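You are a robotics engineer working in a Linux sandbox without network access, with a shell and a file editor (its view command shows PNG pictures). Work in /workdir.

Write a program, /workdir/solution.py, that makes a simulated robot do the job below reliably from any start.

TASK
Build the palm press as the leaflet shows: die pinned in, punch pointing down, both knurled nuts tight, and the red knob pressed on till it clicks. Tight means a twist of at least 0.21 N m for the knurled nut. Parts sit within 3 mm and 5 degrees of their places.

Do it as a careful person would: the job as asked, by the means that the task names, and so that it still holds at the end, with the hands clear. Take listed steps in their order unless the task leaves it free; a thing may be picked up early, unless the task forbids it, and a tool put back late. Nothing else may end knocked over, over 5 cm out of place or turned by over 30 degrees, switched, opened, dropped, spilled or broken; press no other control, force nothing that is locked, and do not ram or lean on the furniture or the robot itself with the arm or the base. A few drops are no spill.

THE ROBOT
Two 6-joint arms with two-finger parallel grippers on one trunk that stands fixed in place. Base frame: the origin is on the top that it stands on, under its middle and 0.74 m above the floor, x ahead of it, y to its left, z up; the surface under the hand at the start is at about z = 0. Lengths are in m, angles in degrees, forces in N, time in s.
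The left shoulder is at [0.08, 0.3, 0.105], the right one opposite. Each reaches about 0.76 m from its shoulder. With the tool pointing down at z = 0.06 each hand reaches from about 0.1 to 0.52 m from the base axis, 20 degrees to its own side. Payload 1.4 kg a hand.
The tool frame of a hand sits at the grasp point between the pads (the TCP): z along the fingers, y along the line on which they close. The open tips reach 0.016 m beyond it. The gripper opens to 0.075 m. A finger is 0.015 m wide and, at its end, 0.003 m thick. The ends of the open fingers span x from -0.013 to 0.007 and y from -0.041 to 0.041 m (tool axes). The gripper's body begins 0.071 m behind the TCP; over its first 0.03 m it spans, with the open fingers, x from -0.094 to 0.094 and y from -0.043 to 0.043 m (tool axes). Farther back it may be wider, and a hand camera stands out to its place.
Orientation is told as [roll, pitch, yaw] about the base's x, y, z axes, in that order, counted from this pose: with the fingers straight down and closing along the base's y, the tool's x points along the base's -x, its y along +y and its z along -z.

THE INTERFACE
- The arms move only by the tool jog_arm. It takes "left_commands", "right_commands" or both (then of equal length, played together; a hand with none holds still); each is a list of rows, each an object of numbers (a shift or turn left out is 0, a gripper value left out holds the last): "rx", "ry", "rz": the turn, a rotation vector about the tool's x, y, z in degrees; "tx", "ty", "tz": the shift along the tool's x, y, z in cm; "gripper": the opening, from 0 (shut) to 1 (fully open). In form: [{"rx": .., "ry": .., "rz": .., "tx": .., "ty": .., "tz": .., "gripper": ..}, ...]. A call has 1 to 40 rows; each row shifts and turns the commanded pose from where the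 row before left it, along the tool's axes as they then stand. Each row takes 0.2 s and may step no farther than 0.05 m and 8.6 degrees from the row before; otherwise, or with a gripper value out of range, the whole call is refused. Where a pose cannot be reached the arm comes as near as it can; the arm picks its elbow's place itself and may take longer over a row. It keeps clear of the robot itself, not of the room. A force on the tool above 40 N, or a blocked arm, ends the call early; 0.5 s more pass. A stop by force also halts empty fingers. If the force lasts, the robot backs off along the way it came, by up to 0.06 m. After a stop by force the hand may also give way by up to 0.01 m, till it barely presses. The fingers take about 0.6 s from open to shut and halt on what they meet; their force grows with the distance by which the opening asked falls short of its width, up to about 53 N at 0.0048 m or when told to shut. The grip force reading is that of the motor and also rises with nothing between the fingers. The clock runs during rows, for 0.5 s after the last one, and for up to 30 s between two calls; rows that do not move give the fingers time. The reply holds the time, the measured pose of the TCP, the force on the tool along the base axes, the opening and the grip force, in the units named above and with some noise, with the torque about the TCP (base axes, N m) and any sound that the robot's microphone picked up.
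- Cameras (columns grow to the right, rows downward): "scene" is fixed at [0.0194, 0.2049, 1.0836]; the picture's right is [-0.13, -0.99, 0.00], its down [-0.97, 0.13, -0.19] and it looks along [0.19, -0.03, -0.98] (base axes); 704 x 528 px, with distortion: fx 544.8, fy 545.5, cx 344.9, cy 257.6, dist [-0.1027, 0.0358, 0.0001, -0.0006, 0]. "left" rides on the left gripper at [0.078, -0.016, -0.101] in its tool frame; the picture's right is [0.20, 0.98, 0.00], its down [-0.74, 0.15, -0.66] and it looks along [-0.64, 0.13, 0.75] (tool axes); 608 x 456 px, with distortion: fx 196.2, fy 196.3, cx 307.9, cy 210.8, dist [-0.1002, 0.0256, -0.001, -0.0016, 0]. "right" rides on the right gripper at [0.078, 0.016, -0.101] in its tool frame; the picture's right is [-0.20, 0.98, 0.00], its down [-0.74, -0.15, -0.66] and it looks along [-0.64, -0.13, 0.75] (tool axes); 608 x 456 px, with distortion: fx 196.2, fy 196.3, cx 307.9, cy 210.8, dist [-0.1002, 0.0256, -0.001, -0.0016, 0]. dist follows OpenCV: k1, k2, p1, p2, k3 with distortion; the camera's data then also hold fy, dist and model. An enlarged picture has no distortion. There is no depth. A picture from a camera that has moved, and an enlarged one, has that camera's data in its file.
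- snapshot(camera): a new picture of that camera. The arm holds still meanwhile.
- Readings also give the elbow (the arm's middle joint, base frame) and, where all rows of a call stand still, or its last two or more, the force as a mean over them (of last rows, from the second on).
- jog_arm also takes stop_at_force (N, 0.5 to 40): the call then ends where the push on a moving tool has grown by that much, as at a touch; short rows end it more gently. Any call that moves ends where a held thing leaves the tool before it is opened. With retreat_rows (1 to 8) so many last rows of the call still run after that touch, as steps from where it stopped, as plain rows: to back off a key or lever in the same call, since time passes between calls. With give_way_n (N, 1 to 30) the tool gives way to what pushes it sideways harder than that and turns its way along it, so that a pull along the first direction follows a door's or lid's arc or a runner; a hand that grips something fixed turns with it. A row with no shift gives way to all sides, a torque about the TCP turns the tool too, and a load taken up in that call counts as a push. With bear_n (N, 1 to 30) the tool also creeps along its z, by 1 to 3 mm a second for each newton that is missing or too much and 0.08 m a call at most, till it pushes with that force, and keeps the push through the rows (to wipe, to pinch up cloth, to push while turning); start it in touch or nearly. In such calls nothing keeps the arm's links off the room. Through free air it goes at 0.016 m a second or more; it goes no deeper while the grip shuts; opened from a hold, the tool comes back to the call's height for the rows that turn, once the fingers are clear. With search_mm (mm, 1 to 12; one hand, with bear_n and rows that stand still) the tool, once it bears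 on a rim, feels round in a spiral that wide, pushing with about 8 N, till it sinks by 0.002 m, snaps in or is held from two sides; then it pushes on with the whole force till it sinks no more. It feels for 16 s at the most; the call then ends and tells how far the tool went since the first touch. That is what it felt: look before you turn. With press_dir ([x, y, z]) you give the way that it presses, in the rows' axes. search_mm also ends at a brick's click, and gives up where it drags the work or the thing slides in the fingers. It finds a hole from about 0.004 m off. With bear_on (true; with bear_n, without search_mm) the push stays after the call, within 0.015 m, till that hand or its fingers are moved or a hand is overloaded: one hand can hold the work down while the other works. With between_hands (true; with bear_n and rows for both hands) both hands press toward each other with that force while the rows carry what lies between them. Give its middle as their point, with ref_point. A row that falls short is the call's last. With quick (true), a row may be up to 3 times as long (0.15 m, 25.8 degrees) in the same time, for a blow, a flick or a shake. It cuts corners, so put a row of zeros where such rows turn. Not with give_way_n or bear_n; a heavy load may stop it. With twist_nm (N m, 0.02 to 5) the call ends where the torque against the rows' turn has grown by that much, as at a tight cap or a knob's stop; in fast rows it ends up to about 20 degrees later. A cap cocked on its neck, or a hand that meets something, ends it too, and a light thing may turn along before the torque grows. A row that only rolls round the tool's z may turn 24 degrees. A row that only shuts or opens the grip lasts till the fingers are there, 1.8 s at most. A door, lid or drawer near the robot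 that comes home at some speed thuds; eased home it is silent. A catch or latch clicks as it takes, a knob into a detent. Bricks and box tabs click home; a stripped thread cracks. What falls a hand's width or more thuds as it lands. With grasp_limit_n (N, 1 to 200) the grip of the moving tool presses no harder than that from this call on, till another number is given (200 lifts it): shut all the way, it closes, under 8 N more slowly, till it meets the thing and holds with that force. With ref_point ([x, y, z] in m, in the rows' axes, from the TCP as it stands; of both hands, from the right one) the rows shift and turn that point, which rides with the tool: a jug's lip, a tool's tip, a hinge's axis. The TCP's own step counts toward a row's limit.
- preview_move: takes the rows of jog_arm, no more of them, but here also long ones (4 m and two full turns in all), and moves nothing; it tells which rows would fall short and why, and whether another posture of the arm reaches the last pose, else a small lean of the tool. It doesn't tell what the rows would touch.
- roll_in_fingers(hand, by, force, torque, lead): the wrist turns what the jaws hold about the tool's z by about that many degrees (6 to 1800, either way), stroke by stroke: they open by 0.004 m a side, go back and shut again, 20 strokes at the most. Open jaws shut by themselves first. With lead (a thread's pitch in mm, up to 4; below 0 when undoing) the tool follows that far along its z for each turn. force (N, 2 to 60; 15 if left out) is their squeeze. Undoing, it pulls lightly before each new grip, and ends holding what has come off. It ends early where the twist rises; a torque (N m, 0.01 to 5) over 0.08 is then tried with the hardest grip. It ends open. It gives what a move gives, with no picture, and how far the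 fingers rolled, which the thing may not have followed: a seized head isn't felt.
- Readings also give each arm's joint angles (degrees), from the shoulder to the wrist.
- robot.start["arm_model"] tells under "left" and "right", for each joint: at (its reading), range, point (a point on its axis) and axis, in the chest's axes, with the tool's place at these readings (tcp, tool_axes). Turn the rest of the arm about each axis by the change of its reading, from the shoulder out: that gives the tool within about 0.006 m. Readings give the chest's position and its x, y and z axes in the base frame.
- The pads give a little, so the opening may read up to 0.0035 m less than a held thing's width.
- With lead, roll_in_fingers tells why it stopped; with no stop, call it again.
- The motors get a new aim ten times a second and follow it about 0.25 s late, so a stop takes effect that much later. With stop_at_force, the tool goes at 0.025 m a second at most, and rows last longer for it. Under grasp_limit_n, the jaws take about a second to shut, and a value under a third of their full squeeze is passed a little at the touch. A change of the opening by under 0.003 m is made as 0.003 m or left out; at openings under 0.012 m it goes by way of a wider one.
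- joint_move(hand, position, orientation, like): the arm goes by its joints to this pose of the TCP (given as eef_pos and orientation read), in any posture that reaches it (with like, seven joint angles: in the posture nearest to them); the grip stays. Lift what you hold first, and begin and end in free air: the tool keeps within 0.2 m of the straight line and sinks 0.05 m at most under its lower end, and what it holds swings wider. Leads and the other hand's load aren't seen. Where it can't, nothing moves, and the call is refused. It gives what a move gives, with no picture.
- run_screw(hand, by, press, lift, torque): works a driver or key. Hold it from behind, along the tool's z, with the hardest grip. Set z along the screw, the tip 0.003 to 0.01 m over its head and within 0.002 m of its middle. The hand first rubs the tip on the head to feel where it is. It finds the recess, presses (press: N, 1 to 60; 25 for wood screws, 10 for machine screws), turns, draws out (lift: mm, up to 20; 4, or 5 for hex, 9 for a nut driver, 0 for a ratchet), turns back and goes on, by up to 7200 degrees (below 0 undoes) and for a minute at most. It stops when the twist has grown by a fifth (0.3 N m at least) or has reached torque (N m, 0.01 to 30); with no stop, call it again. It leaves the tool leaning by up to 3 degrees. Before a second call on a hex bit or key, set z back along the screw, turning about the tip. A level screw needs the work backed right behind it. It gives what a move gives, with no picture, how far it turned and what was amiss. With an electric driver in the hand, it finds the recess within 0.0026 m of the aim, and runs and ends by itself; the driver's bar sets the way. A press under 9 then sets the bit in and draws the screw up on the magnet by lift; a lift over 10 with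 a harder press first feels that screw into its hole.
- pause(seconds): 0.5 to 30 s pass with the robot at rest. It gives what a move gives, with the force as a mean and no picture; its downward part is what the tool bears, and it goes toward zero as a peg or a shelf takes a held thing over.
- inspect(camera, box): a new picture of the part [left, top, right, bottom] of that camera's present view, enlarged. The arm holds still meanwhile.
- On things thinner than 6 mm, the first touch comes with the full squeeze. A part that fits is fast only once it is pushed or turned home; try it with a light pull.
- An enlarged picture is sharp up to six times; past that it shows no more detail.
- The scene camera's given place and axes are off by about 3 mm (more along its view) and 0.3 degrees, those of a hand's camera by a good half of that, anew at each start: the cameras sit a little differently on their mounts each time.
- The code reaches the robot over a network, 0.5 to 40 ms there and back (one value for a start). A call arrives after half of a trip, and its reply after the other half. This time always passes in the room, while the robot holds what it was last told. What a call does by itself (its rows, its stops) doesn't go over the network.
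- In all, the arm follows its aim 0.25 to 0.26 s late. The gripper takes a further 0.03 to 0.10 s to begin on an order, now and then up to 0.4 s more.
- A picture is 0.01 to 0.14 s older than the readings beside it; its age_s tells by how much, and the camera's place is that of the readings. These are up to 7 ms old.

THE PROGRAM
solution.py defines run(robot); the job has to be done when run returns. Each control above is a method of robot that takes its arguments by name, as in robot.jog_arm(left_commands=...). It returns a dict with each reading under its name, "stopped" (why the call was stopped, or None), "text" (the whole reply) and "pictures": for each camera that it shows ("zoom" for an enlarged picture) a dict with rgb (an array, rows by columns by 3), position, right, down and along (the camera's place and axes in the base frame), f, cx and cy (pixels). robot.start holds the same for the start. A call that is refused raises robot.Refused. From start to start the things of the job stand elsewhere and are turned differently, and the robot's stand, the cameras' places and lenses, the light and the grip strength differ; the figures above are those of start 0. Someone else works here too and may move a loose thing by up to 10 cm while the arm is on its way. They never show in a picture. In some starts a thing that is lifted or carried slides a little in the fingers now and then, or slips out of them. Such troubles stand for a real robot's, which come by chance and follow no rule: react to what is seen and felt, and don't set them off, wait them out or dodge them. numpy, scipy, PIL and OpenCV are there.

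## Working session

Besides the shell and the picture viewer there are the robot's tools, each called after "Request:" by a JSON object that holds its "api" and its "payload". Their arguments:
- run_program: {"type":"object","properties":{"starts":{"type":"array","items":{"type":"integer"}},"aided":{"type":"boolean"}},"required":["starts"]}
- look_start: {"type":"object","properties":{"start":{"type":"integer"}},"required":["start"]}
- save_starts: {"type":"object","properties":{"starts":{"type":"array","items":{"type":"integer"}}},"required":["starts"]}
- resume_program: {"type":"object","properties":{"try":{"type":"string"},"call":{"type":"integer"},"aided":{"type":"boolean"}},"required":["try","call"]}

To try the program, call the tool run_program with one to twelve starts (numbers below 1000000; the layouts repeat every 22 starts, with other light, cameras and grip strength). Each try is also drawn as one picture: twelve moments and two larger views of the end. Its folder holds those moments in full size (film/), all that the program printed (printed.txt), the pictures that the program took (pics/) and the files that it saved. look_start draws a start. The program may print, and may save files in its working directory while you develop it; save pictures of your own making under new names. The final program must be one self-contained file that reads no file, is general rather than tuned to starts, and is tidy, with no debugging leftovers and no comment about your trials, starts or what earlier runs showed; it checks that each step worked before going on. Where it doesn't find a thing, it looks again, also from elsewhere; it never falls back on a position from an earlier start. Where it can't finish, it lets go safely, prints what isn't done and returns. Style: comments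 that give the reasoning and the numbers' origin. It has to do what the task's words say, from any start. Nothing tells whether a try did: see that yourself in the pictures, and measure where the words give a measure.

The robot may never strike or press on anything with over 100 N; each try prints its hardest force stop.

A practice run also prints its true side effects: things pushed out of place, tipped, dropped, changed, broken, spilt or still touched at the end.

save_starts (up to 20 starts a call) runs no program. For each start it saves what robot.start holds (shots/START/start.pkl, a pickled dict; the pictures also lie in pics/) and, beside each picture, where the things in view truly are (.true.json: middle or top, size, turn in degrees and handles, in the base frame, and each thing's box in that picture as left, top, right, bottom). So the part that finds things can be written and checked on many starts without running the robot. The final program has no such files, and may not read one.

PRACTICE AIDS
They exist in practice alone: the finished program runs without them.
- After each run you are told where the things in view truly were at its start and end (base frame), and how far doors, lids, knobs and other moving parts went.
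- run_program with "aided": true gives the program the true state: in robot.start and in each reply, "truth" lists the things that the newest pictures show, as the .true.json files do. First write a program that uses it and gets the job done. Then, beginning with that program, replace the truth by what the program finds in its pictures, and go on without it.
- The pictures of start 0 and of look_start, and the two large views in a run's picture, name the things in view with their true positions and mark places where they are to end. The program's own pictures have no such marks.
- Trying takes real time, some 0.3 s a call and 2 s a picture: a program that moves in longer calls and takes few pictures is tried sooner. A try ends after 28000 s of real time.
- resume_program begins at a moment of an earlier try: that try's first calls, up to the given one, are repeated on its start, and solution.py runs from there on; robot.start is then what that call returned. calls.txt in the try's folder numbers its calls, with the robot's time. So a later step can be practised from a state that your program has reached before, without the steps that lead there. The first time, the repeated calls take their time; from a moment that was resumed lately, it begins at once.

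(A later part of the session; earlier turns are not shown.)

Request:
{"api": "run_program", "payload": {"starts": [184,185,186,187,188,189,190,191,192,193,194,195], "aided": false}}

```text
start 184: the program ran to its end; ended at 1580 s after 936 calls; force stops 0; side effects: none; picture: runs/053_start184/film.png
truly, at the start (base frame, m): brass die middle [0.118, 0.084, 0.01], turned 159.0 degrees; red die pin middle [0.467, -0.241, 0.018], turned -170.0 degrees; ram plate middle [0.198, 0.177, 0.019], turned -11.0 degrees; green crosshead middle [0.357, -0.249, 0.006], turned 106.0 degrees; push rod middle [0.266, -0.226, 0.049], turned -64.0 degrees; brass collar middle [0.171, 0.322, 0.01], turned 106.0 degrees; yellow press spring middle [0.4, 0.157, 0.02], turned 59.0 degrees; white spacer middle [0.383, 0.028, 0.014], turned 171.0 degrees; brass collar middle [0.169, 0.005, 0.01], turned -109.0 degrees; yellow press spring middle [0.201, 0.101, 0.02], turned -169.0 degrees; white spacer middle [0.135, -0.131, 0.014], turned 101.0 degrees; red palm knob middle [0.16, -0.371, 0.015], turned 173.0 degrees; knurled nut middle [0.095, -0.025, 0.009], turned -7.0 degrees; knurled nut middle [0.269, -0.102, 0.009], turned 59.0 degrees; wooden rest middle [0.405, 0.24, 0.012], turned -90.0 degrees; pin block middle [0.255, -0.202, 0.011], turned -64.0 degrees
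truly, at the end (base frame, m): brass die middle [0.28, 0.03, 0.034], turned -90.0 degrees; red die pin middle [0.259, 0.03, 0.031], turned -126.0 degrees; ram plate middle [0.297, 0.029, 0.087], turned -90.0 degrees; green crosshead middle [0.298, 0.029, 0.134], turned -90.0 degrees; push rod middle [0.297, 0.03, 0.14], turned -44.0 degrees; brass collar middle [0.297, -0.028, 0.034], turned -75.0 degrees; yellow press spring middle [0.297, 0.088, 0.064], turned 75.0 degrees; white spacer middle [0.297, -0.028, 0.112], turned 124.0 degrees; brass collar middle [0.297, 0.088, 0.034], turned -79.0 degrees; yellow press spring middle [0.297, -0.028, 0.064], turned -129.0 degrees; white spacer middle [0.297, 0.088, 0.112], turned 146.0 degrees; red palm knob middle [0.297, 0.03, 0.186], turned -128.0 degrees; knurled nut middle [0.297, -0.028, 0.149], turned -108.0 degrees; knurled nut middle [0.297, 0.088, 0.149], turned 84.0 degrees; pin block middle [0.253, -0.199, 0.011], turned -64.0 degrees; wooden rest middle [0.405, 0.24, 0.012], turned -90.0 degrees
The nut is tight: it bore 0.48 N m.
The nut is tight: it bore 0.49 N m.
The press is built.

start 185: the program ran to its end; ended at 2032 s after 1776 calls; force stops 0; side effects: none; picture: runs/053_start185/film.png
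truly, at the start (base frame, m): brass die middle [0.142, 0.19, 0.01], turned -55.0 degrees; red die pin middle [0.115, 0.122, 0.018], turned -121.0 degrees; ram plate middle [0.221, 0.384, 0.019], turned -178.0 degrees; green crosshead middle [0.422, -0.329, 0.006], turned 41.0 degrees; push rod middle [0.209, -0.195, 0.049], turned -90.0 degrees; brass collar middle [0.392, 0.034, 0.01], turned 88.0 degrees; yellow press spring middle [0.227, 0.246, 0.02], turned 88.0 degrees; white spacer middle [0.437, -0.158, 0.014], turned -153.0 degrees; brass collar middle [0.387, 0.374, 0.01], turned 158.0 degrees; yellow press spring middle [0.282, 0.24, 0.02], turned 42.0 degrees; white spacer middle [0.37, -0.218, 0.014], turned -94.0 degrees; red palm knob middle [0.094, 0.033, 0.015], turned 173.0 degrees; knurled nut middle [0.292, -0.107, 0.009], turned 78.0 degrees; knurled nut middle [0.295, -0.211, 0.009], turned -141.0 degrees; wooden rest middle [0.405, 0.24, 0.012], turned -90.0 degrees; pin block middle [0.209, -0.168, 0.011], turned -90.0 degrees
truly, at the end (base frame, m): brass die middle [0.281, 0.03, 0.034], turned -90.0 degrees; red die pin middle [0.259, 0.03, 0.031], turned -136.0 degrees; ram plate middle [0.221, 0.384, 0.019], turned -178.0 degrees; green crosshead middle [0.422, -0.329, 0.006], turned 41.0 degrees; push rod middle [0.209, -0.195, 0.049], turned -90.0 degrees; brass collar middle [0.391, 0.032, 0.01], turned 88.0 degrees; yellow press spring middle [0.297, 0.088, 0.064], turned 27.0 degrees; white spacer middle [0.437, -0.158, 0.014], turned -153.0 degrees; brass collar middle [0.296, 0.088, 0.034], turned 99.0 degrees; yellow press spring middle [0.297, -0.028, 0.044], turned 42.0 degrees; white spacer middle [0.37, -0.218, 0.014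], turned -94.0 degrees; red palm knob middle [0.094, 0.033, 0.015], turned 173.0 degrees; knurled nut middle [0.292, -0.107, 0.009], turned 78.0 degrees; knurled nut middle [0.295, -0.211, 0.009], turned -141.0 degrees; wooden rest middle [0.405, 0.24, 0.012], turned -90.0 degrees; pin block middle [0.209, -0.168, 0.011], turned -90.0 degrees
Trouble with the collar: the right arm stopped: stopped in row 9 (right hand): the held thing left the tool; the commanded pose is now the measured one.
Trouble with the spring: from close by it is a collar that leans 0 degrees.
Trouble with the spring: the spring is not where it was seen.
Trouble with the spring: the spring is not where it was seen.
Trouble with the spring: the spring is not where it was seen.
Trouble with the spring: the spring is not where it was seen.
Trouble with the spring: from close by it is a collar that leans 0 degrees.
Trouble with the spring: the spring is not where it was seen.
Trouble with the spring: no spring is to be seen.
Trouble with the spring: the spring is not where it was seen.
Trouble with the spring: no spring is to be seen.
Stopped: the spring could not be built in. Not built in: spring, ram plate, spacer, spacer, crosshead, knurled nut, knurled nut, push rod, knob.

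start 186: the program ran to its end; ended at 1511 s after 935 calls; force stops 0; side effects: none; picture: runs/053_start186/film.png
truly, at the start (base frame, m): brass die middle [0.112, 0.058, 0.01], turned 57.0 degrees; red die pin middle [0.263, -0.461, 0.018], turned 6.0 degrees; ram plate middle [0.421, 0.081, 0.023], turned 107.0 degrees; green crosshead middle [0.414, -0.378, 0.006], turned 0.0 degrees; push rod middle [0.228, -0.309, 0.049], turned -107.0 degrees; brass collar middle [0.219, 0.117, 0.01], turned -21.0 degrees; yellow press spring middle [0.424, 0.304, 0.02], turned -130.0 degrees; white spacer middle [0.386, -0.193, 0.014], turned -112.0 degrees; brass collar middle [0.109, 0.194, 0.01], turned -18.0 degrees; yellow press spring middle [0.463, -0.07, 0.02], turned -140.0 degrees; white spacer middle [0.315, -0.283, 0.014], turned -126.0 degrees; red palm knob middle [0.208, -0.524, 0.015], turned 107.0 degrees; knurled nut middle [0.459, -0.157, 0.009], turned 46.0 degrees; knurled nut middle [0.399, -0.065, 0.009], turned -140.0 degrees; wooden rest middle [0.405, 0.14, 0.012], turned -90.0 degrees; pin block middle [0.236, -0.284, 0.011], turned -107.0 degrees
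truly, at the end (base frame, m): brass die middle [0.281, -0.07, 0.034], turned -90.0 degrees; red die pin middle [0.259, -0.07, 0.031], turned 98.0 degrees; ram plate middle [0.298, -0.07, 0.087], turned 90.0 degrees; green crosshead middle [0.297, -0.07, 0.134], turned 90.0 degrees; push rod middle [0.297, -0.07, 0.14], turned -30.0 degrees; brass collar middle [0.297, -0.012, 0.034], turned -50.0 degrees; yellow press spring middle [0.297, -0.128, 0.064], turned 171.0 degrees; white spacer middle [0.297, -0.012, 0.112], turned -81.0 degrees; brass collar middle [0.297, -0.128, 0.034], turned -121.0 degrees; yellow press spring middle [0.297, -0.011, 0.064], turned -124.0 degrees; white spacer middle [0.297, -0.128, 0.112], turned -94.0 degrees; red palm knob middle [0.297, -0.07, 0.186], turned -147.0 degrees; knurled nut middle [0.297, -0.128, 0.149], turned 50.0 degrees; knurled nut middle [0.297, -0.012, 0.149], turned -132.0 degrees; pin block middle [0.235, -0.283, 0.011], turned -108.0 degrees; wooden rest middle [0.406, 0.14, 0.012], turned -89.0 degrees
The nut is tight: it bore 0.57 N m.
The nut is tight: it bore 0.35 N m.
The press is built.

start 187: the program ran to its end; ended at 1754 s after 1074 calls; force stops 0; side effects: none; picture: runs/053_start187/film.png
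truly, at the start (base frame, m): brass die middle [0.284, 0.288, 0.01], turned 57.0 degrees; red die pin middle [0.383, 0.039, 0.018], turned 118.0 degrees; ram plate middle [0.197, 0.153, 0.019], turned 56.0 degrees; green crosshead middle [0.445, -0.24, 0.006], turned -101.0 degrees; push rod middle [0.163, -0.221, 0.049], turned -87.0 degrees; brass collar middle [0.227, -0.146, 0.01], turned -160.0 degrees; yellow press spring middle [0.349, 0.213, 0.02], turned -136.0 degrees; white spacer middle [0.378, -0.147, 0.014], turned -125.0 degrees; brass collar middle [0.168, -0.046, 0.01], turned 77.0 degrees; yellow press spring middle [0.169, 0.254, 0.02], turned -146.0 degrees; white spacer middle [0.18, -0.292, 0.014], turned 7.0 degrees; red palm knob middle [0.322, -0.351, 0.015], turned 50.0 degrees; knurled nut middle [0.325, -0.246, 0.009], turned 74.0 degrees; knurled nut middle [0.436, -0.414, 0.009], turned -46.0 degrees; wooden rest middle [0.405, 0.19, 0.012], turned -90.0 degrees; pin block middle [0.162, -0.194, 0.011], turned -87.0 degrees
truly, at the end (base frame, m): brass die middle [0.281, -0.02, 0.034], turned -90.0 degrees; red die pin middle [0.259, -0.019, 0.031], turned 101.0 degrees; ram plate middle [0.297, -0.02, 0.087], turned 90.0 degrees; green crosshead middle [0.297, -0.02, 0.134], turned -90.0 degrees; push rod middle [0.297, -0.02, 0.14], turned -60.0 degrees; brass collar middle [0.298, -0.078, 0.034], turned 124.0 degrees; yellow press spring middle [0.298, 0.038, 0.064], turned -165.0 degrees; white spacer middle [0.298, 0.038, 0.112], turned -79.0 degrees; brass collar middle [0.297, 0.038, 0.034], turned 116.0 degrees; yellow press spring middle [0.297, -0.078, 0.064], turned 94.0 degrees; white spacer middle [0.297, -0.078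, 0.112], turned 143.0 degrees; red palm knob middle [0.297, -0.02, 0.186], turned 111.0 degrees; knurled nut middle [0.297, 0.038, 0.149], turned 55.0 degrees; knurled nut middle [0.297, -0.078, 0.149], turned 24.0 degrees; wooden rest middle [0.405, 0.19, 0.012], turned -90.0 degrees; pin block middle [0.162, -0.192, 0.011], turned -87.0 degrees
Trouble with the ram plate: the right arm stopped: stopped in row 5 (right hand): the held thing left the tool; the commanded pose is now the measured one.
The nut is tight: it bore 0.48 N m.
The nut is tight: it bore 0.55 N m.
The press is built.

start 188: the program ran to its end; ended at 1673 s after 1074 calls; force stops 0; side effects: none; picture: runs/053_start188/film.png
truly, at the start (base frame, m): brass die middle [0.43, 0.21, 0.01], turned -100.0 degrees; red die pin middle [0.163, -0.065, 0.018], turned -127.0 degrees; ram plate middle [0.394, -0.05, 0.019], turned 104.0 degrees; green crosshead middle [0.399, -0.345, 0.006], turned -104.0 degrees; push rod middle [0.203, -0.325, 0.049], turned -108.0 degrees; brass collar middle [0.29, 0.016, 0.01], turned 106.0 degrees; yellow press spring middle [0.236, 0.309, 0.02], turned -6.0 degrees; white spacer middle [0.227, -0.386, 0.014], turned -19.0 degrees; brass collar middle [0.101, 0.097, 0.01], turned 144.0 degrees; yellow press spring middle [0.475, -0.033, 0.02], turned -43.0 degrees; white spacer middle [0.201, -0.187, 0.014], turned 177.0 degrees; red palm knob middle [0.437, -0.216, 0.015], turned 55.0 degrees; knurled nut middle [0.135, -0.16, 0.009], turned 49.0 degrees; knurled nut middle [0.323, -0.52, 0.009], turned -62.0 degrees; pin block middle [0.212, -0.299, 0.011], turned -108.0 degrees; wooden rest middle [0.405, 0.09, 0.012], turned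 -90.0 degrees
truly, at the end (base frame, m): brass die middle [0.281, -0.119, 0.034], turned -90.0 degrees; red die pin middle [0.259, -0.119, 0.031], turned -142.0 degrees; ram plate middle [0.298, -0.12, 0.087], turned 90.0 degrees; green crosshead middle [0.297, -0.12, 0.134], turned -90.0 degrees; push rod middle [0.297, -0.12, 0.14], turned -30.0 degrees; brass collar middle [0.297, -0.062, 0.034], turned 92.0 degrees; yellow press spring middle [0.297, -0.177, 0.064], turned -106.0 degrees; white spacer middle [0.297, -0.178, 0.112], turned -35.0 degrees; brass collar middle [0.297, -0.178, 0.034], turned 86.0 degrees; yellow press spring middle [0.297, -0.062, 0.064], turned -29.0 degrees; white spacer middle [0.297, -0.062, 0.112], turned -126.0 degrees; red palm knob middle [0.297, -0.12, 0.186], turned 71.0 degrees; knurled nut middle [0.297, -0.178, 0.149], turned 71.0 degrees; knurled nut middle [0.297, -0.062, 0.149], turned 5.0 degrees; pin block middle [0.212, -0.298, 0.011], turned -109.0 degrees; press base middle [0.285, -0.12, 0.074], turned -90.0 degrees
Trouble with the spacer: the spacer is not where it was seen.
Trouble with the spacer: the spacer is not where it was seen.
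Trouble with the spacer: the spacer is not where it was seen.
Trouble with the spacer: the spacer is not where it was seen.
Trouble with the spacer: the spacer is not where it was seen.
Trouble with the spacer: the spacer is not where it was seen.
Trouble with the spacer: the spacer is not where it was seen.
Trouble with the spacer: the spacer is not where it was seen.
Trouble with the spacer: the spacer is not where it was seen.
Trouble with the spacer: the spacer is not where it was seen.
Trouble with the spacer: the spacer is not where it was seen.
Trouble with the spacer: the spacer does not sit in the fingers as it was taken.
The nut is tight: it bore 0.56 N m.
The nut is tight: it bore 0.65 N m.
The press is built.

start 189: the program ran to its end; ended at 1933 s after 1116 calls; force stops 0; side effects: none; picture: runs/053_start189/film.png
truly, at the start (base frame, m): brass die middle [0.097, -0.103, 0.01], turned 159.0 degrees; red die pin middle [0.304, -0.298, 0.018], turned 106.0 degrees; ram plate middle [0.409, 0.12, 0.016], turned 72.0 degrees; green crosshead middle [0.365, -0.154, 0.006], turned 120.0 degrees; push rod middle [0.224, -0.251, 0.049], turned -102.0 degrees; brass collar middle [0.319, 0.265, 0.01], turned 178.0 degrees; yellow press spring middle [0.181, 0.113, 0.02], turned -69.0 degrees; white spacer middle [0.29, -0.357, 0.014], turned 141.0 degrees; yellow press spring middle [0.401, -0.02, 0.02], turned 41.0 degrees; white spacer middle [0.009, -0.448, 0.014], turned -135.0 degrees; red palm knob middle [-0.015, -0.187, 0.015], turned 156.0 degrees; knurled nut middle [0.406, -0.369, 0.009], turned 143.0 degrees; knurled nut middle [0.235, -0.439, 0.009], turned -49.0 degrees; pin block middle [0.229, -0.225, 0.011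], turned -102.0 degrees; blue cord spool middle [0.585, 0.39, 0.045], turned -90.0 degrees; wooden rest middle [0.336, 0.107, 0.012], turned -104.0 degrees
truly, at the end (base frame, m): brass die middle [0.23, -0.07, 0.034], turned -90.0 degrees; red die pin middle [0.209, -0.07, 0.031], turned 167.0 degrees; ram plate middle [0.247, -0.07, 0.087], turned 90.0 degrees; green crosshead middle [0.247, -0.07, 0.134], turned -90.0 degrees; push rod middle [0.247, -0.071, 0.14], turned -30.0 degrees; brass collar middle [0.247, -0.012, 0.034], turned 120.0 degrees; yellow press spring middle [0.248, -0.128, 0.064], turned -99.0 degrees; white spacer middle [0.247, -0.012, 0.112], turned -143.0 degrees; brass collar middle [0.247, -0.128, 0.034], turned -154.0 degrees; yellow press spring middle [0.247, -0.012, 0.064], turned 60.0 degrees; white spacer middle [0.247, -0.128, 0.112], turned 61.0 degrees; red palm knob middle [0.247, -0.071, 0.186], turned -83.0 degrees; knurled nut middle [0.247, -0.012, 0.149], turned 176.0 degrees; knurled nut middle [0.247, -0.128, 0.149], turned 68.0 degrees; pin block middle [0.228, -0.226, 0.011], turned -103.0 degrees; blue cord spool middle [0.585, 0.39, 0.045], turned -90.0 degrees
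Trouble with the collar: the collar is held up 82 mm over its place.
Trouble with the collar: the collar is held up 83 mm over its place.
Trouble with the ram plate: from close by it is a ram plate that leans 90 degrees.
Trouble with the knurled nut: the right arm stopped: stopped in row 6 (right hand): the held thing left the tool; the commanded pose is now the measured one.
The nut is tight: it bore 0.54 N m.
The nut is tight: it bore 0.50 N m.
Trouble with the knob: the left arm stopped: out of reach.
Trouble with the knob: no free way for the right arm.
The press is built.

start 190: the program ran to its end; ended at 1650 s after 999 calls; force stops 0; side effects: none; picture: runs/053_start190/film.png
truly, at the start (base frame, m): brass die middle [0.238, 0.329, 0.01], turned 28.0 degrees; red die pin middle [0.119, -0.235, 0.018], turned 17.0 degrees; ram plate middle [0.354, 0.303, 0.016], turned 94.0 degrees; green crosshead middle [0.439, -0.091, 0.006], turned 89.0 degrees; push rod middle [0.241, -0.207, 0.049], turned -55.0 degrees; brass collar middle [0.171, 0.162, 0.01], turned -60.0 degrees; yellow press spring middle [0.312, 0.227, 0.02], turned -79.0 degrees; white spacer middle [0.294, -0.366, 0.014], turned 83.0 degrees; brass collar middle [0.414, 0.118, 0.01], turned -147.0 degrees; yellow press spring middle [0.277, 0.173, 0.02], turned 178.0 degrees; white spacer middle [0.362, -0.323, 0.014], turned -92.0 degrees; red palm knob middle [0.324, -0.134, 0.015], turned 136.0 degrees; knurled nut middle [0.129, 0.045, 0.009], turned -172.0 degrees; knurled nut middle [0.482, -0.272, 0.009], turned 29.0 degrees; wooden rest middle [0.405, 0.24, 0.012], turned -90.0 degrees; pin block middle [0.225, -0.184, 0.011], turned -55.0 degrees
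truly, at the end (base frame, m): brass die middle [0.281, 0.031, 0.034], turned -90.0 degrees; red die pin middle [0.259, 0.031, 0.031], turned 0.0 degrees; ram plate middle [0.297, 0.031, 0.087], turned 90.0 degrees; green crosshead middle [0.297, 0.031, 0.134], turned 90.0 degrees; push rod middle [0.296, 0.031, 0.14], turned -30.0 degrees; brass collar middle [0.297, -0.028, 0.034], turned -92.0 degrees; yellow press spring middle [0.297, -0.027, 0.064], turned -61.0 degrees; white spacer middle [0.297, 0.088, 0.112], turned 158.0 degrees; brass collar middle [0.296, 0.088, 0.034], turned -162.0 degrees; yellow press spring middle [0.297, 0.088, 0.064], turned 162.0 degrees; white spacer middle [0.297, -0.027, 0.112], turned -49.0 degrees; red palm knob middle [0.296, 0.031, 0.186], turned 135.0 degrees; knurled nut middle [0.297, 0.088, 0.149], turned -164.0 degrees; knurled nut middle [0.297, -0.028, 0.149], turned 90.0 degrees; wooden rest middle [0.405, 0.24, 0.012], turned -90.0 degrees; pin block middle [0.224, -0.182, 0.011], turned -55.0 degrees
Trouble with the die pin: the right arm stopped: out of reach.
Trouble with the die pin: the left arm stopped: out of reach.
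The nut is tight: it bore 0.49 N m.
The nut is tight: it bore 0.54 N m.
The press is built.

start 191: the program ran to its end; ended at 1479 s after 915 calls; force stops 0; side effects: none; picture: runs/053_start191/film.png
truly, at the start (base frame, m): brass die middle [0.254, 0.433, 0.01], turned -72.0 degrees; red die pin middle [0.338, -0.144, 0.018], turned -164.0 degrees; ram plate middle [0.449, 0.338, 0.019], turned 79.0 degrees; green crosshead middle [0.347, -0.289, 0.006], turned 137.0 degrees; push rod middle [0.236, -0.147, 0.049], turned -60.0 degrees; brass collar middle [0.362, 0.409, 0.01], turned -69.0 degrees; yellow press spring middle [0.298, 0.23, 0.02], turned 86.0 degrees; white spacer middle [0.078, 0.062, 0.014], turned 22.0 degrees; brass collar middle [0.222, 0.263, 0.01], turned -173.0 degrees; yellow press spring middle [0.14, 0.437, 0.02], turned 65.0 degrees; white spacer middle [0.064, -0.125, 0.014], turned -125.0 degrees; red palm knob middle [0.531, -0.149, 0.015], turned -69.0 degrees; knurled nut middle [0.434, 0.159, 0.009], turned -89.0 degrees; knurled nut middle [0.308, -0.07, 0.009], turned 50.0 degrees; wooden rest middle [0.405, 0.29, 0.012], turned -90.0 degrees; press base middle [0.285, 0.08, 0.074], turned -90.0 degrees
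truly, at the end (base frame, m): brass die middle [0.28, 0.08, 0.034], turned -90.0 degrees; red die pin middle [0.259, 0.08, 0.031], turned -133.0 degrees; ram plate middle [0.297, 0.08, 0.087], turned -90.0 degrees; green crosshead middle [0.297, 0.079, 0.134], turned -90.0 degrees; push rod middle [0.296, 0.079, 0.14], turned -30.0 degrees; brass collar middle [0.297, 0.138, 0.034], turned -123.0 degrees; yellow press spring middle [0.297, 0.138, 0.064], turned 72.0 degrees; white spacer middle [0.297, 0.022, 0.112], turned 98.0 degrees; brass collar middle [0.296, 0.022, 0.034], turned 112.0 degrees; yellow press spring middle [0.296, 0.022, 0.064], turned -92.0 degrees; white spacer middle [0.297, 0.138, 0.112], turned -48.0 degrees; red palm knob middle [0.296, 0.079, 0.186], turned -68.0 degrees; knurled nut middle [0.297, 0.022, 0.149], turned -119.0 degrees; knurled nut middle [0.297, 0.138, 0.149], turned 56.0 degrees; wooden rest middle [0.403, 0.29, 0.012], turned -88.0 degrees; pin block middle [0.222, -0.123, 0.011], turned -60.0 degrees
The nut is tight: it bore 0.48 N m.
The nut is tight: it bore 0.49 N m.
The press is built.

start 192: the program ran to its end; ended at 1367 s after 836 calls; force stops 0; side effects: none; picture: runs/053_start192/film.png
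truly, at the start (base frame, m): brass die middle [0.175, 0.134, 0.01], turned 84.0 degrees; red die pin middle [0.189, -0.125, 0.018], turned -27.0 degrees; ram plate middle [0.415, 0.233, 0.019], turned 56.0 degrees; green crosshead middle [0.4, -0.456, 0.006], turned -91.0 degrees; push rod middle [0.284, -0.326, 0.049], turned -57.0 degrees; brass collar middle [0.239, 0.053, 0.01], turned 165.0 degrees; yellow press spring middle [0.446, -0.003, 0.02], turned 157.0 degrees; white spacer middle [0.213, -0.446, 0.014], turned -4.0 degrees; brass collar middle [0.348, 0.026, 0.01], turned 38.0 degrees; yellow press spring middle [0.269, 0.134, 0.02], turned 115.0 degrees; white spacer middle [0.033, -0.163, 0.014], turned -69.0 degrees; red palm knob middle [0.262, -0.519, 0.015], turned 49.0 degrees; knurled nut middle [0.188, 0.055, 0.009], turned 150.0 degrees; knurled nut middle [0.426, -0.189, 0.009], turned 158.0 degrees; pin block middle [0.269, -0.303, 0.011], turned -57.0 degrees; press base middle [0.285, -0.12, 0.074], turned -90.0 degrees
truly, at the end (base frame, m): brass die middle [0.281, -0.12, 0.034], turned -91.0 degrees; red die pin middle [0.259, -0.119, 0.031], turned -86.0 degrees; ram plate middle [0.297, -0.119, 0.087], turned -90.0 degrees; green crosshead middle [0.297, -0.12, 0.134], turned 90.0 degrees; push rod middle [0.297, -0.12, 0.14], turned -15.0 degrees; brass collar middle [0.297, -0.178, 0.034], turned 169.0 degrees; yellow press spring middle [0.297, -0.177, 0.064], turned 131.0 degrees; white spacer middle [0.297, -0.062, 0.112], turned 103.0 degrees; brass collar middle [0.297, -0.062, 0.034], turned 41.0 degrees; yellow press spring middle [0.297, -0.061, 0.064], turned 101.0 degrees; white spacer middle [0.297, -0.178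, 0.112], turned -28.0 degrees; red palm knob middle [0.297, -0.12, 0.186], turned 126.0 degrees; knurled nut middle [0.297, -0.062, 0.149], turned 106.0 degrees; knurled nut middle [0.297, -0.178, 0.149], turned 157.0 degrees; pin block middle [0.268, -0.303, 0.011], turned -57.0 degrees; press base middle [0.285, -0.12, 0.074], turned -90.0 degrees
The nut is tight: it bore 0.51 N m.
The nut is tight: it bore 0.55 N m.
The press is built.

start 193: the program ran to its end; ended at 1488 s after 899 calls; force stops 0; side effects: none; picture: runs/053_start193/film.png
truly, at the start (base frame, m): brass die middle [0.109, -0.013, 0.01], turned 170.0 degrees; red die pin middle [0.235, -0.244, 0.018], turned 180.0 degrees; ram plate middle [0.353, 0.181, 0.022], turned -89.0 degrees; green crosshead middle [0.364, -0.048, 0.006], turned 120.0 degrees; push rod middle [0.235, -0.181, 0.049], turned -106.0 degrees; brass collar middle [0.087, 0.153, 0.01], turned 42.0 degrees; yellow press spring middle [0.28, 0.2, 0.02], turned -27.0 degrees; white spacer middle [0.277, -0.259, 0.014], turned 130.0 degrees; brass collar middle [0.059, 0.059, 0.01], turned -68.0 degrees; yellow press spring middle [0.133, 0.22, 0.02], turned -156.0 degrees; white spacer middle [0.256, -0.449, 0.014], turned 116.0 degrees; red palm knob middle [0.041, -0.081, 0.015], turned -173.0 degrees; knurled nut middle [0.244, -0.331, 0.009], turned 12.0 degrees; knurled nut middle [0.178, -0.356, 0.009], turned 145.0 degrees; wooden rest middle [0.355, 0.24, 0.012], turned -90.0 degrees; leaflet middle [0.551, 0.166, 0.133], turned -86.0 degrees
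truly, at the end (base frame, m): brass die middle [0.231, 0.03, 0.034], turned -90.0 degrees; red die pin middle [0.209, 0.03, 0.031], turned -87.0 degrees; ram plate middle [0.247, 0.031, 0.087], turned -90.0 degrees; green crosshead middle [0.247, 0.031, 0.134], turned 90.0 degrees; push rod middle [0.247, 0.031, 0.14], turned -93.0 degrees; brass collar middle [0.247, -0.028, 0.034], turned 0.0 degrees; yellow press spring middle [0.247, 0.088, 0.064], turned -32.0 degrees; brass collar middle [0.247, 0.088, 0.034], turned 22.0 degrees; red palm knob middle [0.247, 0.031, 0.186], turned 96.0 degrees; knurled nut middle [0.247, 0.088, 0.149], turned 105.0 degrees; knurled nut middle [0.247, -0.028, 0.149], turned -77.0 degrees; wooden rest middle [0.355, 0.241, 0.012], turned -90.0 degrees; pin block middle [0.24, -0.153, 0.011], turned -108.0 degrees; blue cord spool middle [0.585, 0.49, 0.045], turned -90.0 degrees; yellow webbing roll middle [0.575, -0.42, 0.013], turned -90.0 degrees; leaflet middle [0.551, 0.166, 0.133], turned -86.0 degrees
The nut is tight: it bore 0.65 N m.
The nut is tight: it bore 0.56 N m.
The press is built.

start 194: the program ran to its end; ended at 1544 s after 941 calls; force stops 0; side effects: none; picture: runs/053_start194/film.png
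truly, at the start (base frame, m): brass die middle [0.383, 0.084, 0.01], turned -178.0 degrees; red die pin middle [0.154, -0.232, 0.018], turned 84.0 degrees; ram plate middle [0.461, -0.028, 0.019], turned 105.0 degrees; green crosshead middle [0.349, -0.196, 0.006], turned 86.0 degrees; push rod middle [0.141, -0.039, 0.049], turned -109.0 degrees; brass collar middle [0.148, 0.236, 0.01], turned 136.0 degrees; yellow press spring middle [0.375, 0.158, 0.02], turned -39.0 degrees; white spacer middle [0.208, -0.343, 0.014], turned -72.0 degrees; brass collar middle [0.308, 0.507, 0.01], turned 177.0 degrees; yellow press spring middle [0.43, 0.399, 0.02], turned -92.0 degrees; white spacer middle [0.113, -0.126, 0.014], turned 3.0 degrees; red palm knob middle [0.452, -0.208, 0.015], turned -131.0 degrees; knurled nut middle [0.39, -0.065, 0.009], turned 155.0 degrees; knurled nut middle [0.533, -0.221, 0.009], turned 175.0 degrees; wooden rest middle [0.405, 0.29, 0.012], turned -90.0 degrees; press base middle [0.285, 0.08, 0.074], turned -90.0 degrees
truly, at the end (base frame, m): brass die middle [0.281, 0.08, 0.034], turned -91.0 degrees; red die pin middle [0.259, 0.08, 0.031], turned -82.0 degrees; ram plate middle [0.296, 0.08, 0.087], turned 90.0 degrees; green crosshead middle [0.297, 0.081, 0.134], turned 90.0 degrees; push rod middle [0.297, 0.08, 0.14], turned -75.0 degrees; brass collar middle [0.297, 0.022, 0.034], turned -179.0 degrees; yellow press spring middle [0.297, 0.022, 0.064], turned -62.0 degrees; white spacer middle [0.297, 0.023, 0.112], turned 50.0 degrees; brass collar middle [0.297, 0.138, 0.034], turned 103.0 degrees; yellow press spring middle [0.297, 0.138, 0.064], turned -136.0 degrees; white spacer middle [0.297, 0.138, 0.112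], turned 64.0 degrees; red palm knob middle [0.297, 0.08, 0.186], turned -86.0 degrees; knurled nut middle [0.297, 0.138, 0.149], turned 180.0 degrees; knurled nut middle [0.297, 0.022, 0.149], turned 162.0 degrees; wooden rest middle [0.405, 0.29, 0.012], turned -90.0 degrees; press base middle [0.285, 0.08, 0.074], turned -90.0 degrees
The nut is tight: it bore 0.64 N m.
The nut is tight: it bore 0.72 N m.
The press is built.

start 195: the program ran to its end; ended at 662 s after 442 calls; force stops 1, the hardest at 40 N; side effects: pp spring2 is still touched; picture: runs/053_start195/film.png
truly, at the start (base frame, m): brass die middle [0.319, 0.109, 0.01], turned -134.0 degrees; red die pin middle [0.139, -0.264, 0.018], turned -48.0 degrees; ram plate middle [0.194, 0.235, 0.019], turned 92.0 degrees; green crosshead middle [0.378, -0.157, 0.006], turned -94.0 degrees; push rod middle [0.331, -0.351, 0.049], turned -87.0 degrees; brass collar middle [0.227, 0.023, 0.01], turned -99.0 degrees; yellow press spring middle [0.511, 0.15, 0.02], turned -157.0 degrees; white spacer middle [0.402, -0.519, 0.014], turned -176.0 degrees; brass collar middle [0.146, -0.032, 0.01], turned -103.0 degrees; yellow press spring middle [0.194, -0.028, 0.02], turned 42.0 degrees; white spacer middle [0.403, -0.455, 0.014], turned 15.0 degrees; knurled nut middle [0.386, -0.041, 0.009], turned 157.0 degrees; knurled nut middle [0.15, -0.116, 0.009], turned 120.0 degrees; pin block middle [0.33, -0.324, 0.011], turned -87.0 degrees; wooden rest middle [0.405, 0.09, 0.012], turned -90.0 degrees; press base middle [0.285, -0.12, 0.074], turned -90.0 degrees
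truly, at the end (base frame, m): brass die middle [0.281, -0.12, 0.034], turned -90.0 degrees; red die pin middle [0.259, -0.12, 0.031], turned -76.0 degrees; ram plate middle [0.194, 0.235, 0.019], turned 92.0 degrees; green crosshead middle [0.378, -0.157, 0.006], turned -94.0 degrees; push rod middle [0.331, -0.351, 0.049], turned -87.0 degrees; brass collar middle [0.297, -0.062, 0.034], turned -104.0 degrees; yellow press spring middle [0.511, 0.15, 0.02], turned -157.0 degrees; white spacer middle [0.402, -0.519, 0.014], turned -176.0 degrees; brass collar middle [0.297, -0.178, 0.034], turned -116.0 degrees; yellow press spring middle [0.165, 0.023, 0.02], turned 11.0 degrees; white spacer middle [0.403, -0.455, 0.014], turned 15.0 degrees; red palm knob middle [0.121, -0.442, 0.015], turned 133.0 degrees; knurled nut middle [0.386, -0.041, 0.009], turned 157.0 degrees; knurled nut middle [0.15, -0.116, 0.009], turned 120.0 degrees; press base middle [0.285, -0.12, 0.074], turned -90.0 degrees; wooden rest middle [0.405, 0.09, 0.012], turned -90.0 degrees
Trouble with the collar: the collar is not where it was seen.
Trouble with the spring: the right hand is held 8 mm off its aim.
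Trouble with the spring: the right hand is held 11 mm off its aim.
Trouble with the spring: the right hand is held 11 mm off its aim.
Trouble with the spring: the right hand is held 10 mm off its aim.
Trouble with the spring: the right hand is held 11 mm off its aim.
Trouble with the spring: the right hand is held 10 mm off its aim.
Trouble with the spring: the right hand is held 10 mm off its aim.
Trouble with the spring: the right hand is held 10 mm off its aim.
Trouble with the spring: the right arm stopped: stopped in row 3 (right hand): the force on the tool passed its limit at 40 N (the readings are from after the stop); the commanded pose is now the measured one.
Trouble with the spring: the right hand is held 11 mm off its aim.
Trouble with the spring: the right hand is held 10 mm off its aim.
Trouble with the spring: the right hand is held 13 mm off its aim.
Stopped: the spring could not be built in. Not built in: spring, spring, ram plate, spacer, spacer, crosshead, knurled nut, knurled nut, push rod, knob.
The right arm stays where it is: the right hand is held 14 mm off its aim.
```

View /workdir/runs/053_start185/film.png

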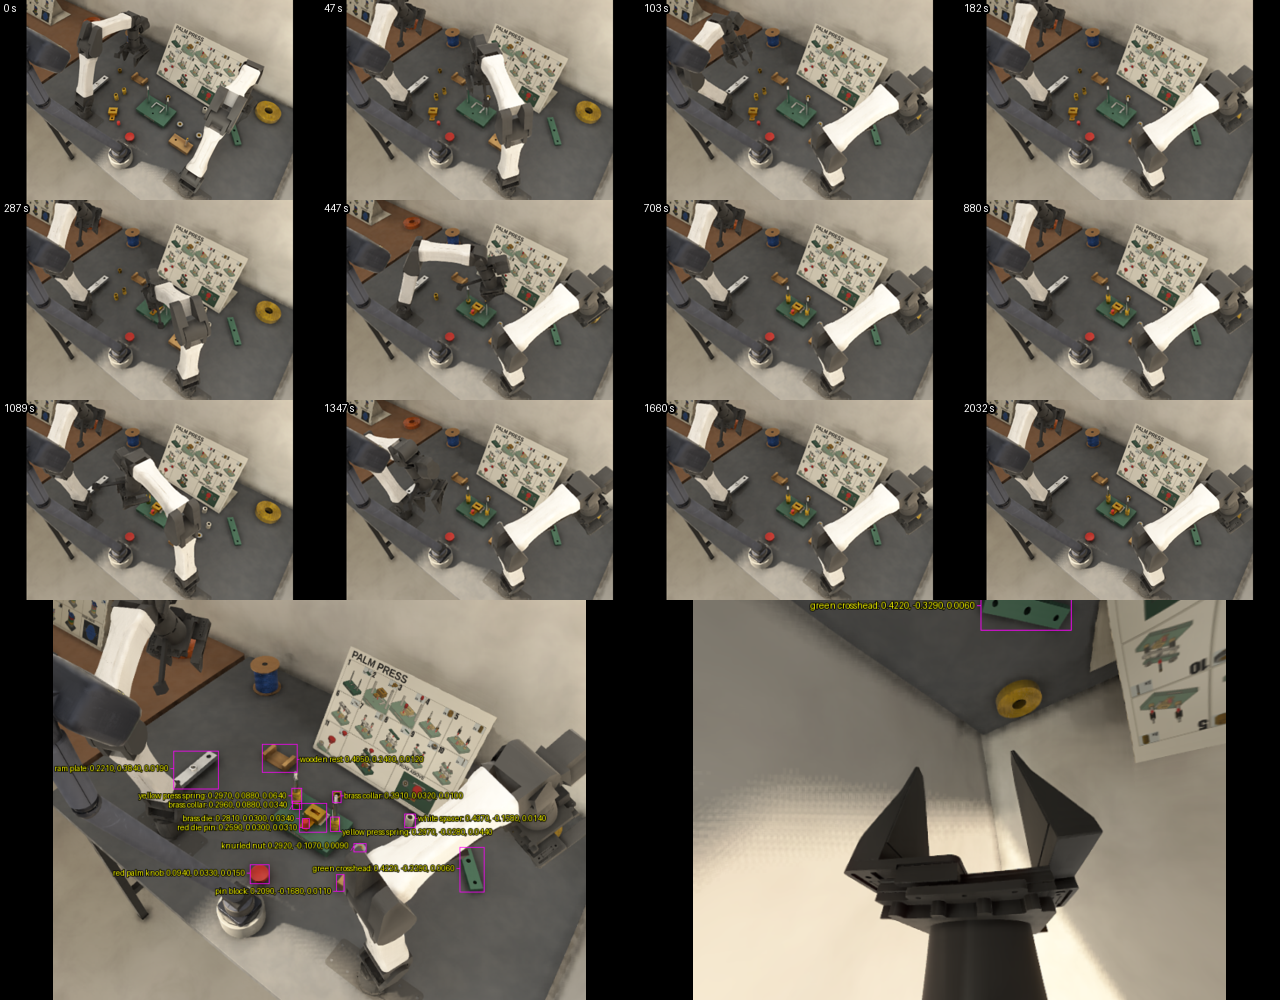

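View /workdir/runs/053_start195/film.png

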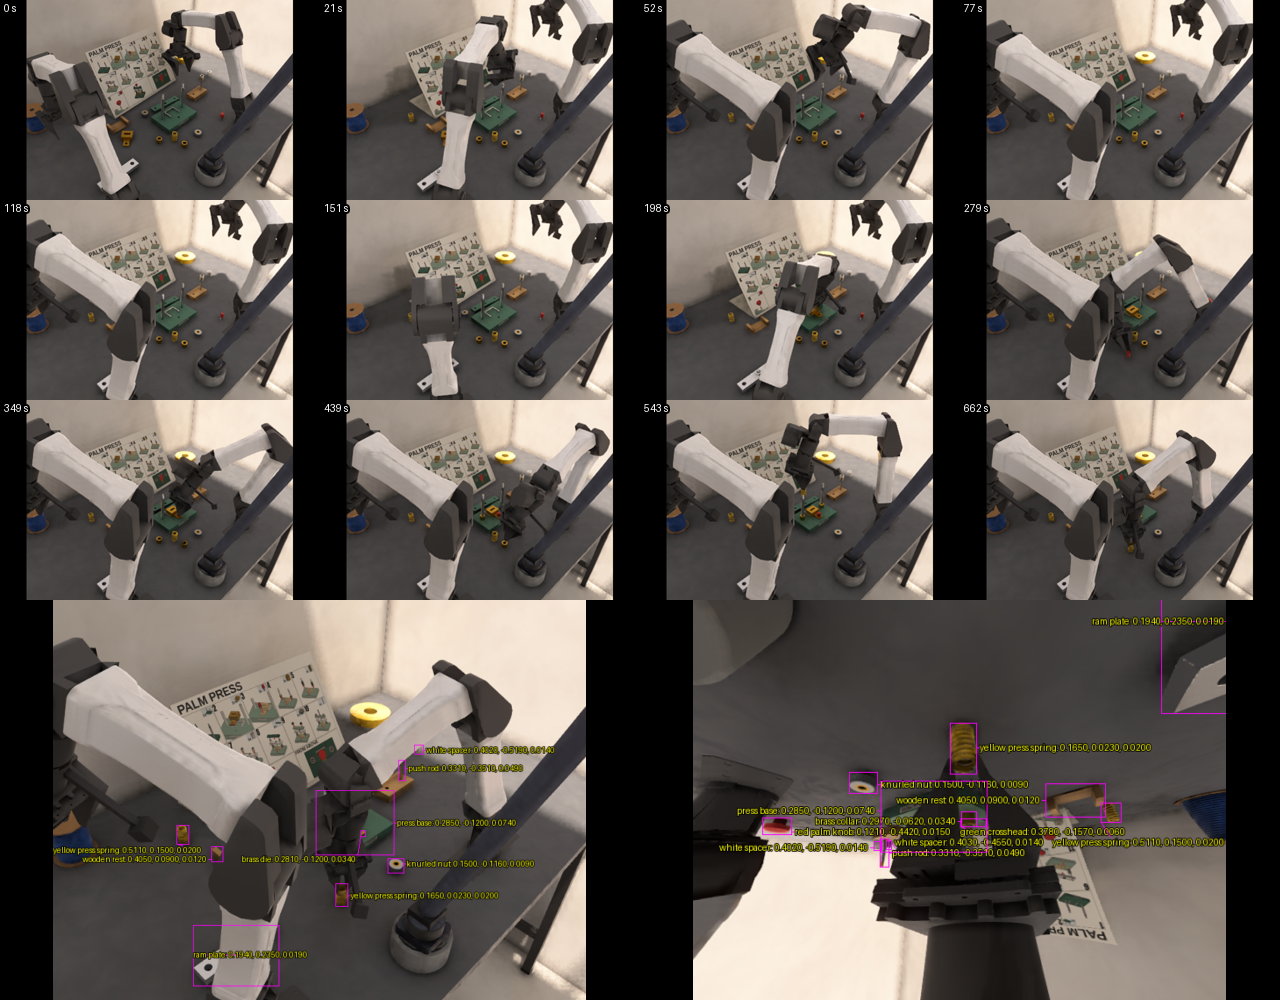

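```bash
cd /workdir/dev; cat src/90_job.py; wc -l src/*.py
```

```text
# ---------------------------------------------------------------- the job

def seats_of(table):
    """The leaflet's steps in their order, with heights from the sizes of the parts below each."""
    def on_posts(kind, z, entries, **options):
        return [Seat(table, kind, x, y, z, entries, **options) for x, y in POSTS]

    def holes(z):
        return [(0, POST_Y, z), (0, -POST_Y, z)]

    # A ring meets first the stud's tip and then the post's shoulder, 21 mm lower.
    return [Seat(table, DIE, POST_X, 0, PLATE_TOP, [5.5], [(-18, 0, 0), (18, 0, 0)], hover=85),
            Seat(table, PIN, PIN_X, 0, 12.6, [17, 11.4], hover=75, flat=0.3, through=(DIE, (-38, 0, 5.6))),
            *on_posts(COLLAR, 24, [124, 103], slides=True),
            *on_posts(SPRING, 44, [104, 83], slides=True),
            Seat(table, RAM, POST_X, 0, 68, [64, 43], holes(16), flat=0.7),
            *on_posts(SPACER, 98, [50, 29], slides=True),
            Seat(table, CROSSHEAD, POST_X, 0, 128, [20], holes(0)),
            *on_posts(NUT, 140, [8], flat=0.03),
            Seat(table, ROD, POST_X, 0, 98, [42, 8], through=(CROSSHEAD, (0, 0, 12))),
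            Seat(table, KNOB, POST_X, 0, 171, [12], hover=8)]


class Unseen(Trouble):
    """A part is nowhere on the table."""


def loose_ones(table, kind, near):
    """The parts of a kind that are still to go in; looks for one, first near a point, if none is known."""
    def known():
        return [thing for thing in table.best(kind) if not thing.built]

    if near is not None:
        look_over(table, [kind], near, 0.16)
    if not known():
        table.astray.add(kind)
        look_over(table, [kind])
    if not known():
        # It may have been taken for another part, so every loose one is looked at afresh.
        for thing in table.things:
            if thing.kind in PARTS and not thing.built:
                thing.score = min(thing.score, SURE - 0.02)
        look_over(table, [kind])
    if not known():
        raise Unseen(f"no {kind.name} is to be seen")
    # One that lies in the press has to be out of the way first.
    return [thing for thing in known() if table.floor(thing.middle)] or known()


def take(table, plan, thing):
    """Pick the part; a posture in which that went wrong is avoided from then on."""
    posture = plan.arm.error.joints(thing.T @ plan.grip.T)[0]
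    try:
        pick(table, plan.arm, thing, plan.grip)
    except Trouble as trouble:
        if not isinstance(trouble, NotThere):
            plan.arm.shunned.append(posture)
        raise


def fetch(table, seat, near):
    """Take a part for this seat; one that no grip brings there is first set down another way, or pushed.

    Returns the arm and the planned pose in the press.
    """
    for _ in range(6):
        loose, seatings = loose_ones(table, seat.kind, near), {}
        plan, thing = max(((plan_direct(table, thing, thing.T, seat, seatings), thing) for thing in loose),
                          key=lambda pair: pair[0].merit)
        relay = Plan()
        if plan.merit < 0.12:
            relay, other = max(((plan_relay(table, thing, seat, seatings), thing) for thing in loose),
                               key=lambda pair: pair[0].merit)
        for p, t in [(plan, thing)] + ([(relay, other)] if relay.merit else []): note("=====plan" if p is plan else "=====relay", kind=seat.kind, merit=p.merit * 1000, at=t.middle, lean=round(lean_of(t.T) / DEG), how=p.arm and (p.arm.side, p.grip.key[0], round(tilt_of(t.T @ p.grip.T) / DEG), round(heading_of(t.T @ p.grip.T) / DEG), round(tilt_of(p.goal @ p.grip.T) / DEG), round(heading_of(p.goal @ p.grip.T) / DEG), round(lean_of(p.goal) / DEG)))
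        # Each setting down that has not helped makes the next one worth less.
        if plan.merit > 0.3 ** (1 + len(seat.relays)) * relay.merit:
            take(table, plan, thing)
            return plan.arm, plan.goal
        if relay.merit:
            take(table, relay, other)
            seat.relays.append(apply(relay.goal, seat.kind.middle))
            near = set_down(table, relay.arm, relay.goal)
        elif way_out := plan_push(table, thing):
            note("=====push", way=way_out[2], side=way_out[0].side, at=way_out[1][:3, 3], z=way_out[1][:3, 2])
            near = push(table, thing, *way_out)
        else:
            break
    raise NotThere(f"no grip brings the {seat.kind.name} to its place", thing)


def place(table, arm, seat, goal, release):
    """Build the held part in, let go of it and make sure by a picture that it sits."""
    thing = arm.held
    hover(table, arm, seat, goal)
    if seat.kind is NUT:
        goal = screw_on(table, arm, seat, goal)
    elif seat.kind is KNOB:
        press_on(table, arm, seat, goal)
    else:
        insert(table, arm, seat, goal, release)
    let_go(table, arm, goal)
    confirm(table, arm, seat, thing, goal, seat.kind in (NUT, KNOB))


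def confirm(table, arm, seat, thing, goal, fastened):
    """Count the part as built in if a picture shows it in its place; else note where it is."""
    thing.T = goal
    seen = seen_at(table, arm, thing, goal, seat.entries[0] + 5 * MM)
    if seen is None and not fastened:
        table.astray.add(thing.kind)
        raise NotThere(f"the {thing.kind.name} is not seen in its place", thing)
    off = 0 if seen is None else norm(apply(seen, thing.kind.middle) - thing.middle)
    # A nut that has tightened and a knob that has clicked are home, and must not be pulled at.
    thing.built = fastened or off < 3 * MM and thing.kind not in (NUT, KNOB)
    if thing.kind is ROD or not thing.built:
        thing.T = seen
    if not thing.built:
        raise Trouble(f"the {thing.kind.name} sits loose, {off / MM:.0f} mm off its place")


def fell_home(table, seat, near):
    """Whether a part that slipped out right over its seat has dropped into it."""
    if norm(near[:2] - seat.T[:2, 3]) > 25 * MM:
        return False
    thing = Thing(seat.kind, seat.T)
    table.things.append(thing)
    confirm(table, min(table.arms, key=lambda arm: norm(arm.pose[:3, 3] - near)), seat, thing, seat.T, False)
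    return True


def recover(table, trouble):
    """Bring the hands clear after a trouble. Returns where a part that is gone was last, and if it fell."""
    near, fell = None, False
    if isinstance(trouble, NotThere) and trouble.thing in table.things and trouble.thing is not table.base:
        near = trouble.thing.middle
        table.things.remove(trouble.thing)
        table.disproved.append(trouble.thing)
    for arm in table.arms:
        if arm.held and not arm.holding:
            near, fell = table.lose(arm.held, apply(arm.pose @ arm.grip, arm.held.kind.middle)), True
            arm.held = None
        if table.clearance(arm, arm.q, arm.opening, table.standing(), arm.load)[0] < 15 * MM or arm.pose[2, 3] < 0.1:
            arm.go_slack()
            if not arm.held:
                arm.set_gap(max(arm.opening, arm.width + LET_GO))
            table.withdraw(arm)
            arm.go_slack()
    return near, fell


def build_in(table, seat):
    """One step of the leaflet, tried again after whatever went wrong."""
    near, misses, searches, trouble, at_press = None, 0, 0, None, False
    if seat.kind is KNOB:
        # The rod has play in its socket, so the knob goes to where its tip was seen.
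        seat.at[:2] = apply(inv(table.base.T) @ table.best(ROD)[0].T, (0, 0, 85 * MM))[:2]
    for _ in range(12):
        try:
            if trouble:
                last, trouble = trouble, None
                (near, fell), misses = recover(table, last), misses + 1
                if fell and fell_home(table, seat, near):
                    return
                if at_press and not fell:
                    at_press = False
                    follow_base(table)
            arm, planned = next((arm for arm in table.arms if arm.held), None), []
            if arm is None:
                arm, goal = fetch(table, seat, near)
                planned, misses = [goal], 0
            merit, goal, release = plan_seating(table, arm, seat, Grip(inv(arm.grip), arm.width), arm.held, planned)
            note("seating", merit=merit * 1000, release=release)
            if merit and misses < 2:
                at_press = True
                return place(table, arm, seat, goal, release)
            # It may be held another way than is thought, so it gets a close look before the next pick.
            table.astray.add(seat.kind)
            near = put_aside(table, arm)
        except (Trouble, table.scene.robot.Refused) as error:
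            print(f"Trouble with the {seat.kind.name}: {error}.")
            note("TROUBLE", why=str(error))
            trouble, searches = error, searches + isinstance(error, Unseen)
            if searches > 1:
                break
    if trouble:
        recover(table, trouble)
    raise Trouble(f"the {seat.kind.name} could not be built in")


def clear_hands(table):
    """Set down what is held and draw both arms in, as far as that can be done."""
    for arm in table.arms:
        try:
            if arm.held:
                put_aside(table, arm)
            table.park(arm)
        except (Trouble, arm.robot.Refused) as trouble:
            print(f"The {arm.side} arm stays where it is: {trouble}.")


def run(robot):
    table, left = Table(robot), ["every part"]
    try:
        set_up(table)
        seats = seats_of(table)
        for number, seat in enumerate(seats):
            left = [later.kind.name for later in seats[number:]]
            save_state(table, number)
            build_in(table, seat)
        print("The press is built.")
    except Exception as trouble:    # whatever it was, the hands have to be cleared
        print(f"Stopped: {trouble}. Not built in: {', '.join(left)}.")
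        note("STOP", why=traceback.format_exc()[-900:])
    clear_hands(table)
   121 src/10_geometry.py
   162 src/20_shapes.py
   133 src/25_things.py
   155 src/30_pictures.py
   122 src/35_colours.py
   152 src/40_arm.py
   267 src/45_hand.py
   189 src/50_table.py
   281 src/55_finding.py
   113 src/60_survey.py
   666 src/70_handling.py
    94 src/75_pushing.py
   210 src/80_fastening.py
   216 src/90_job.py
  2881 total
```

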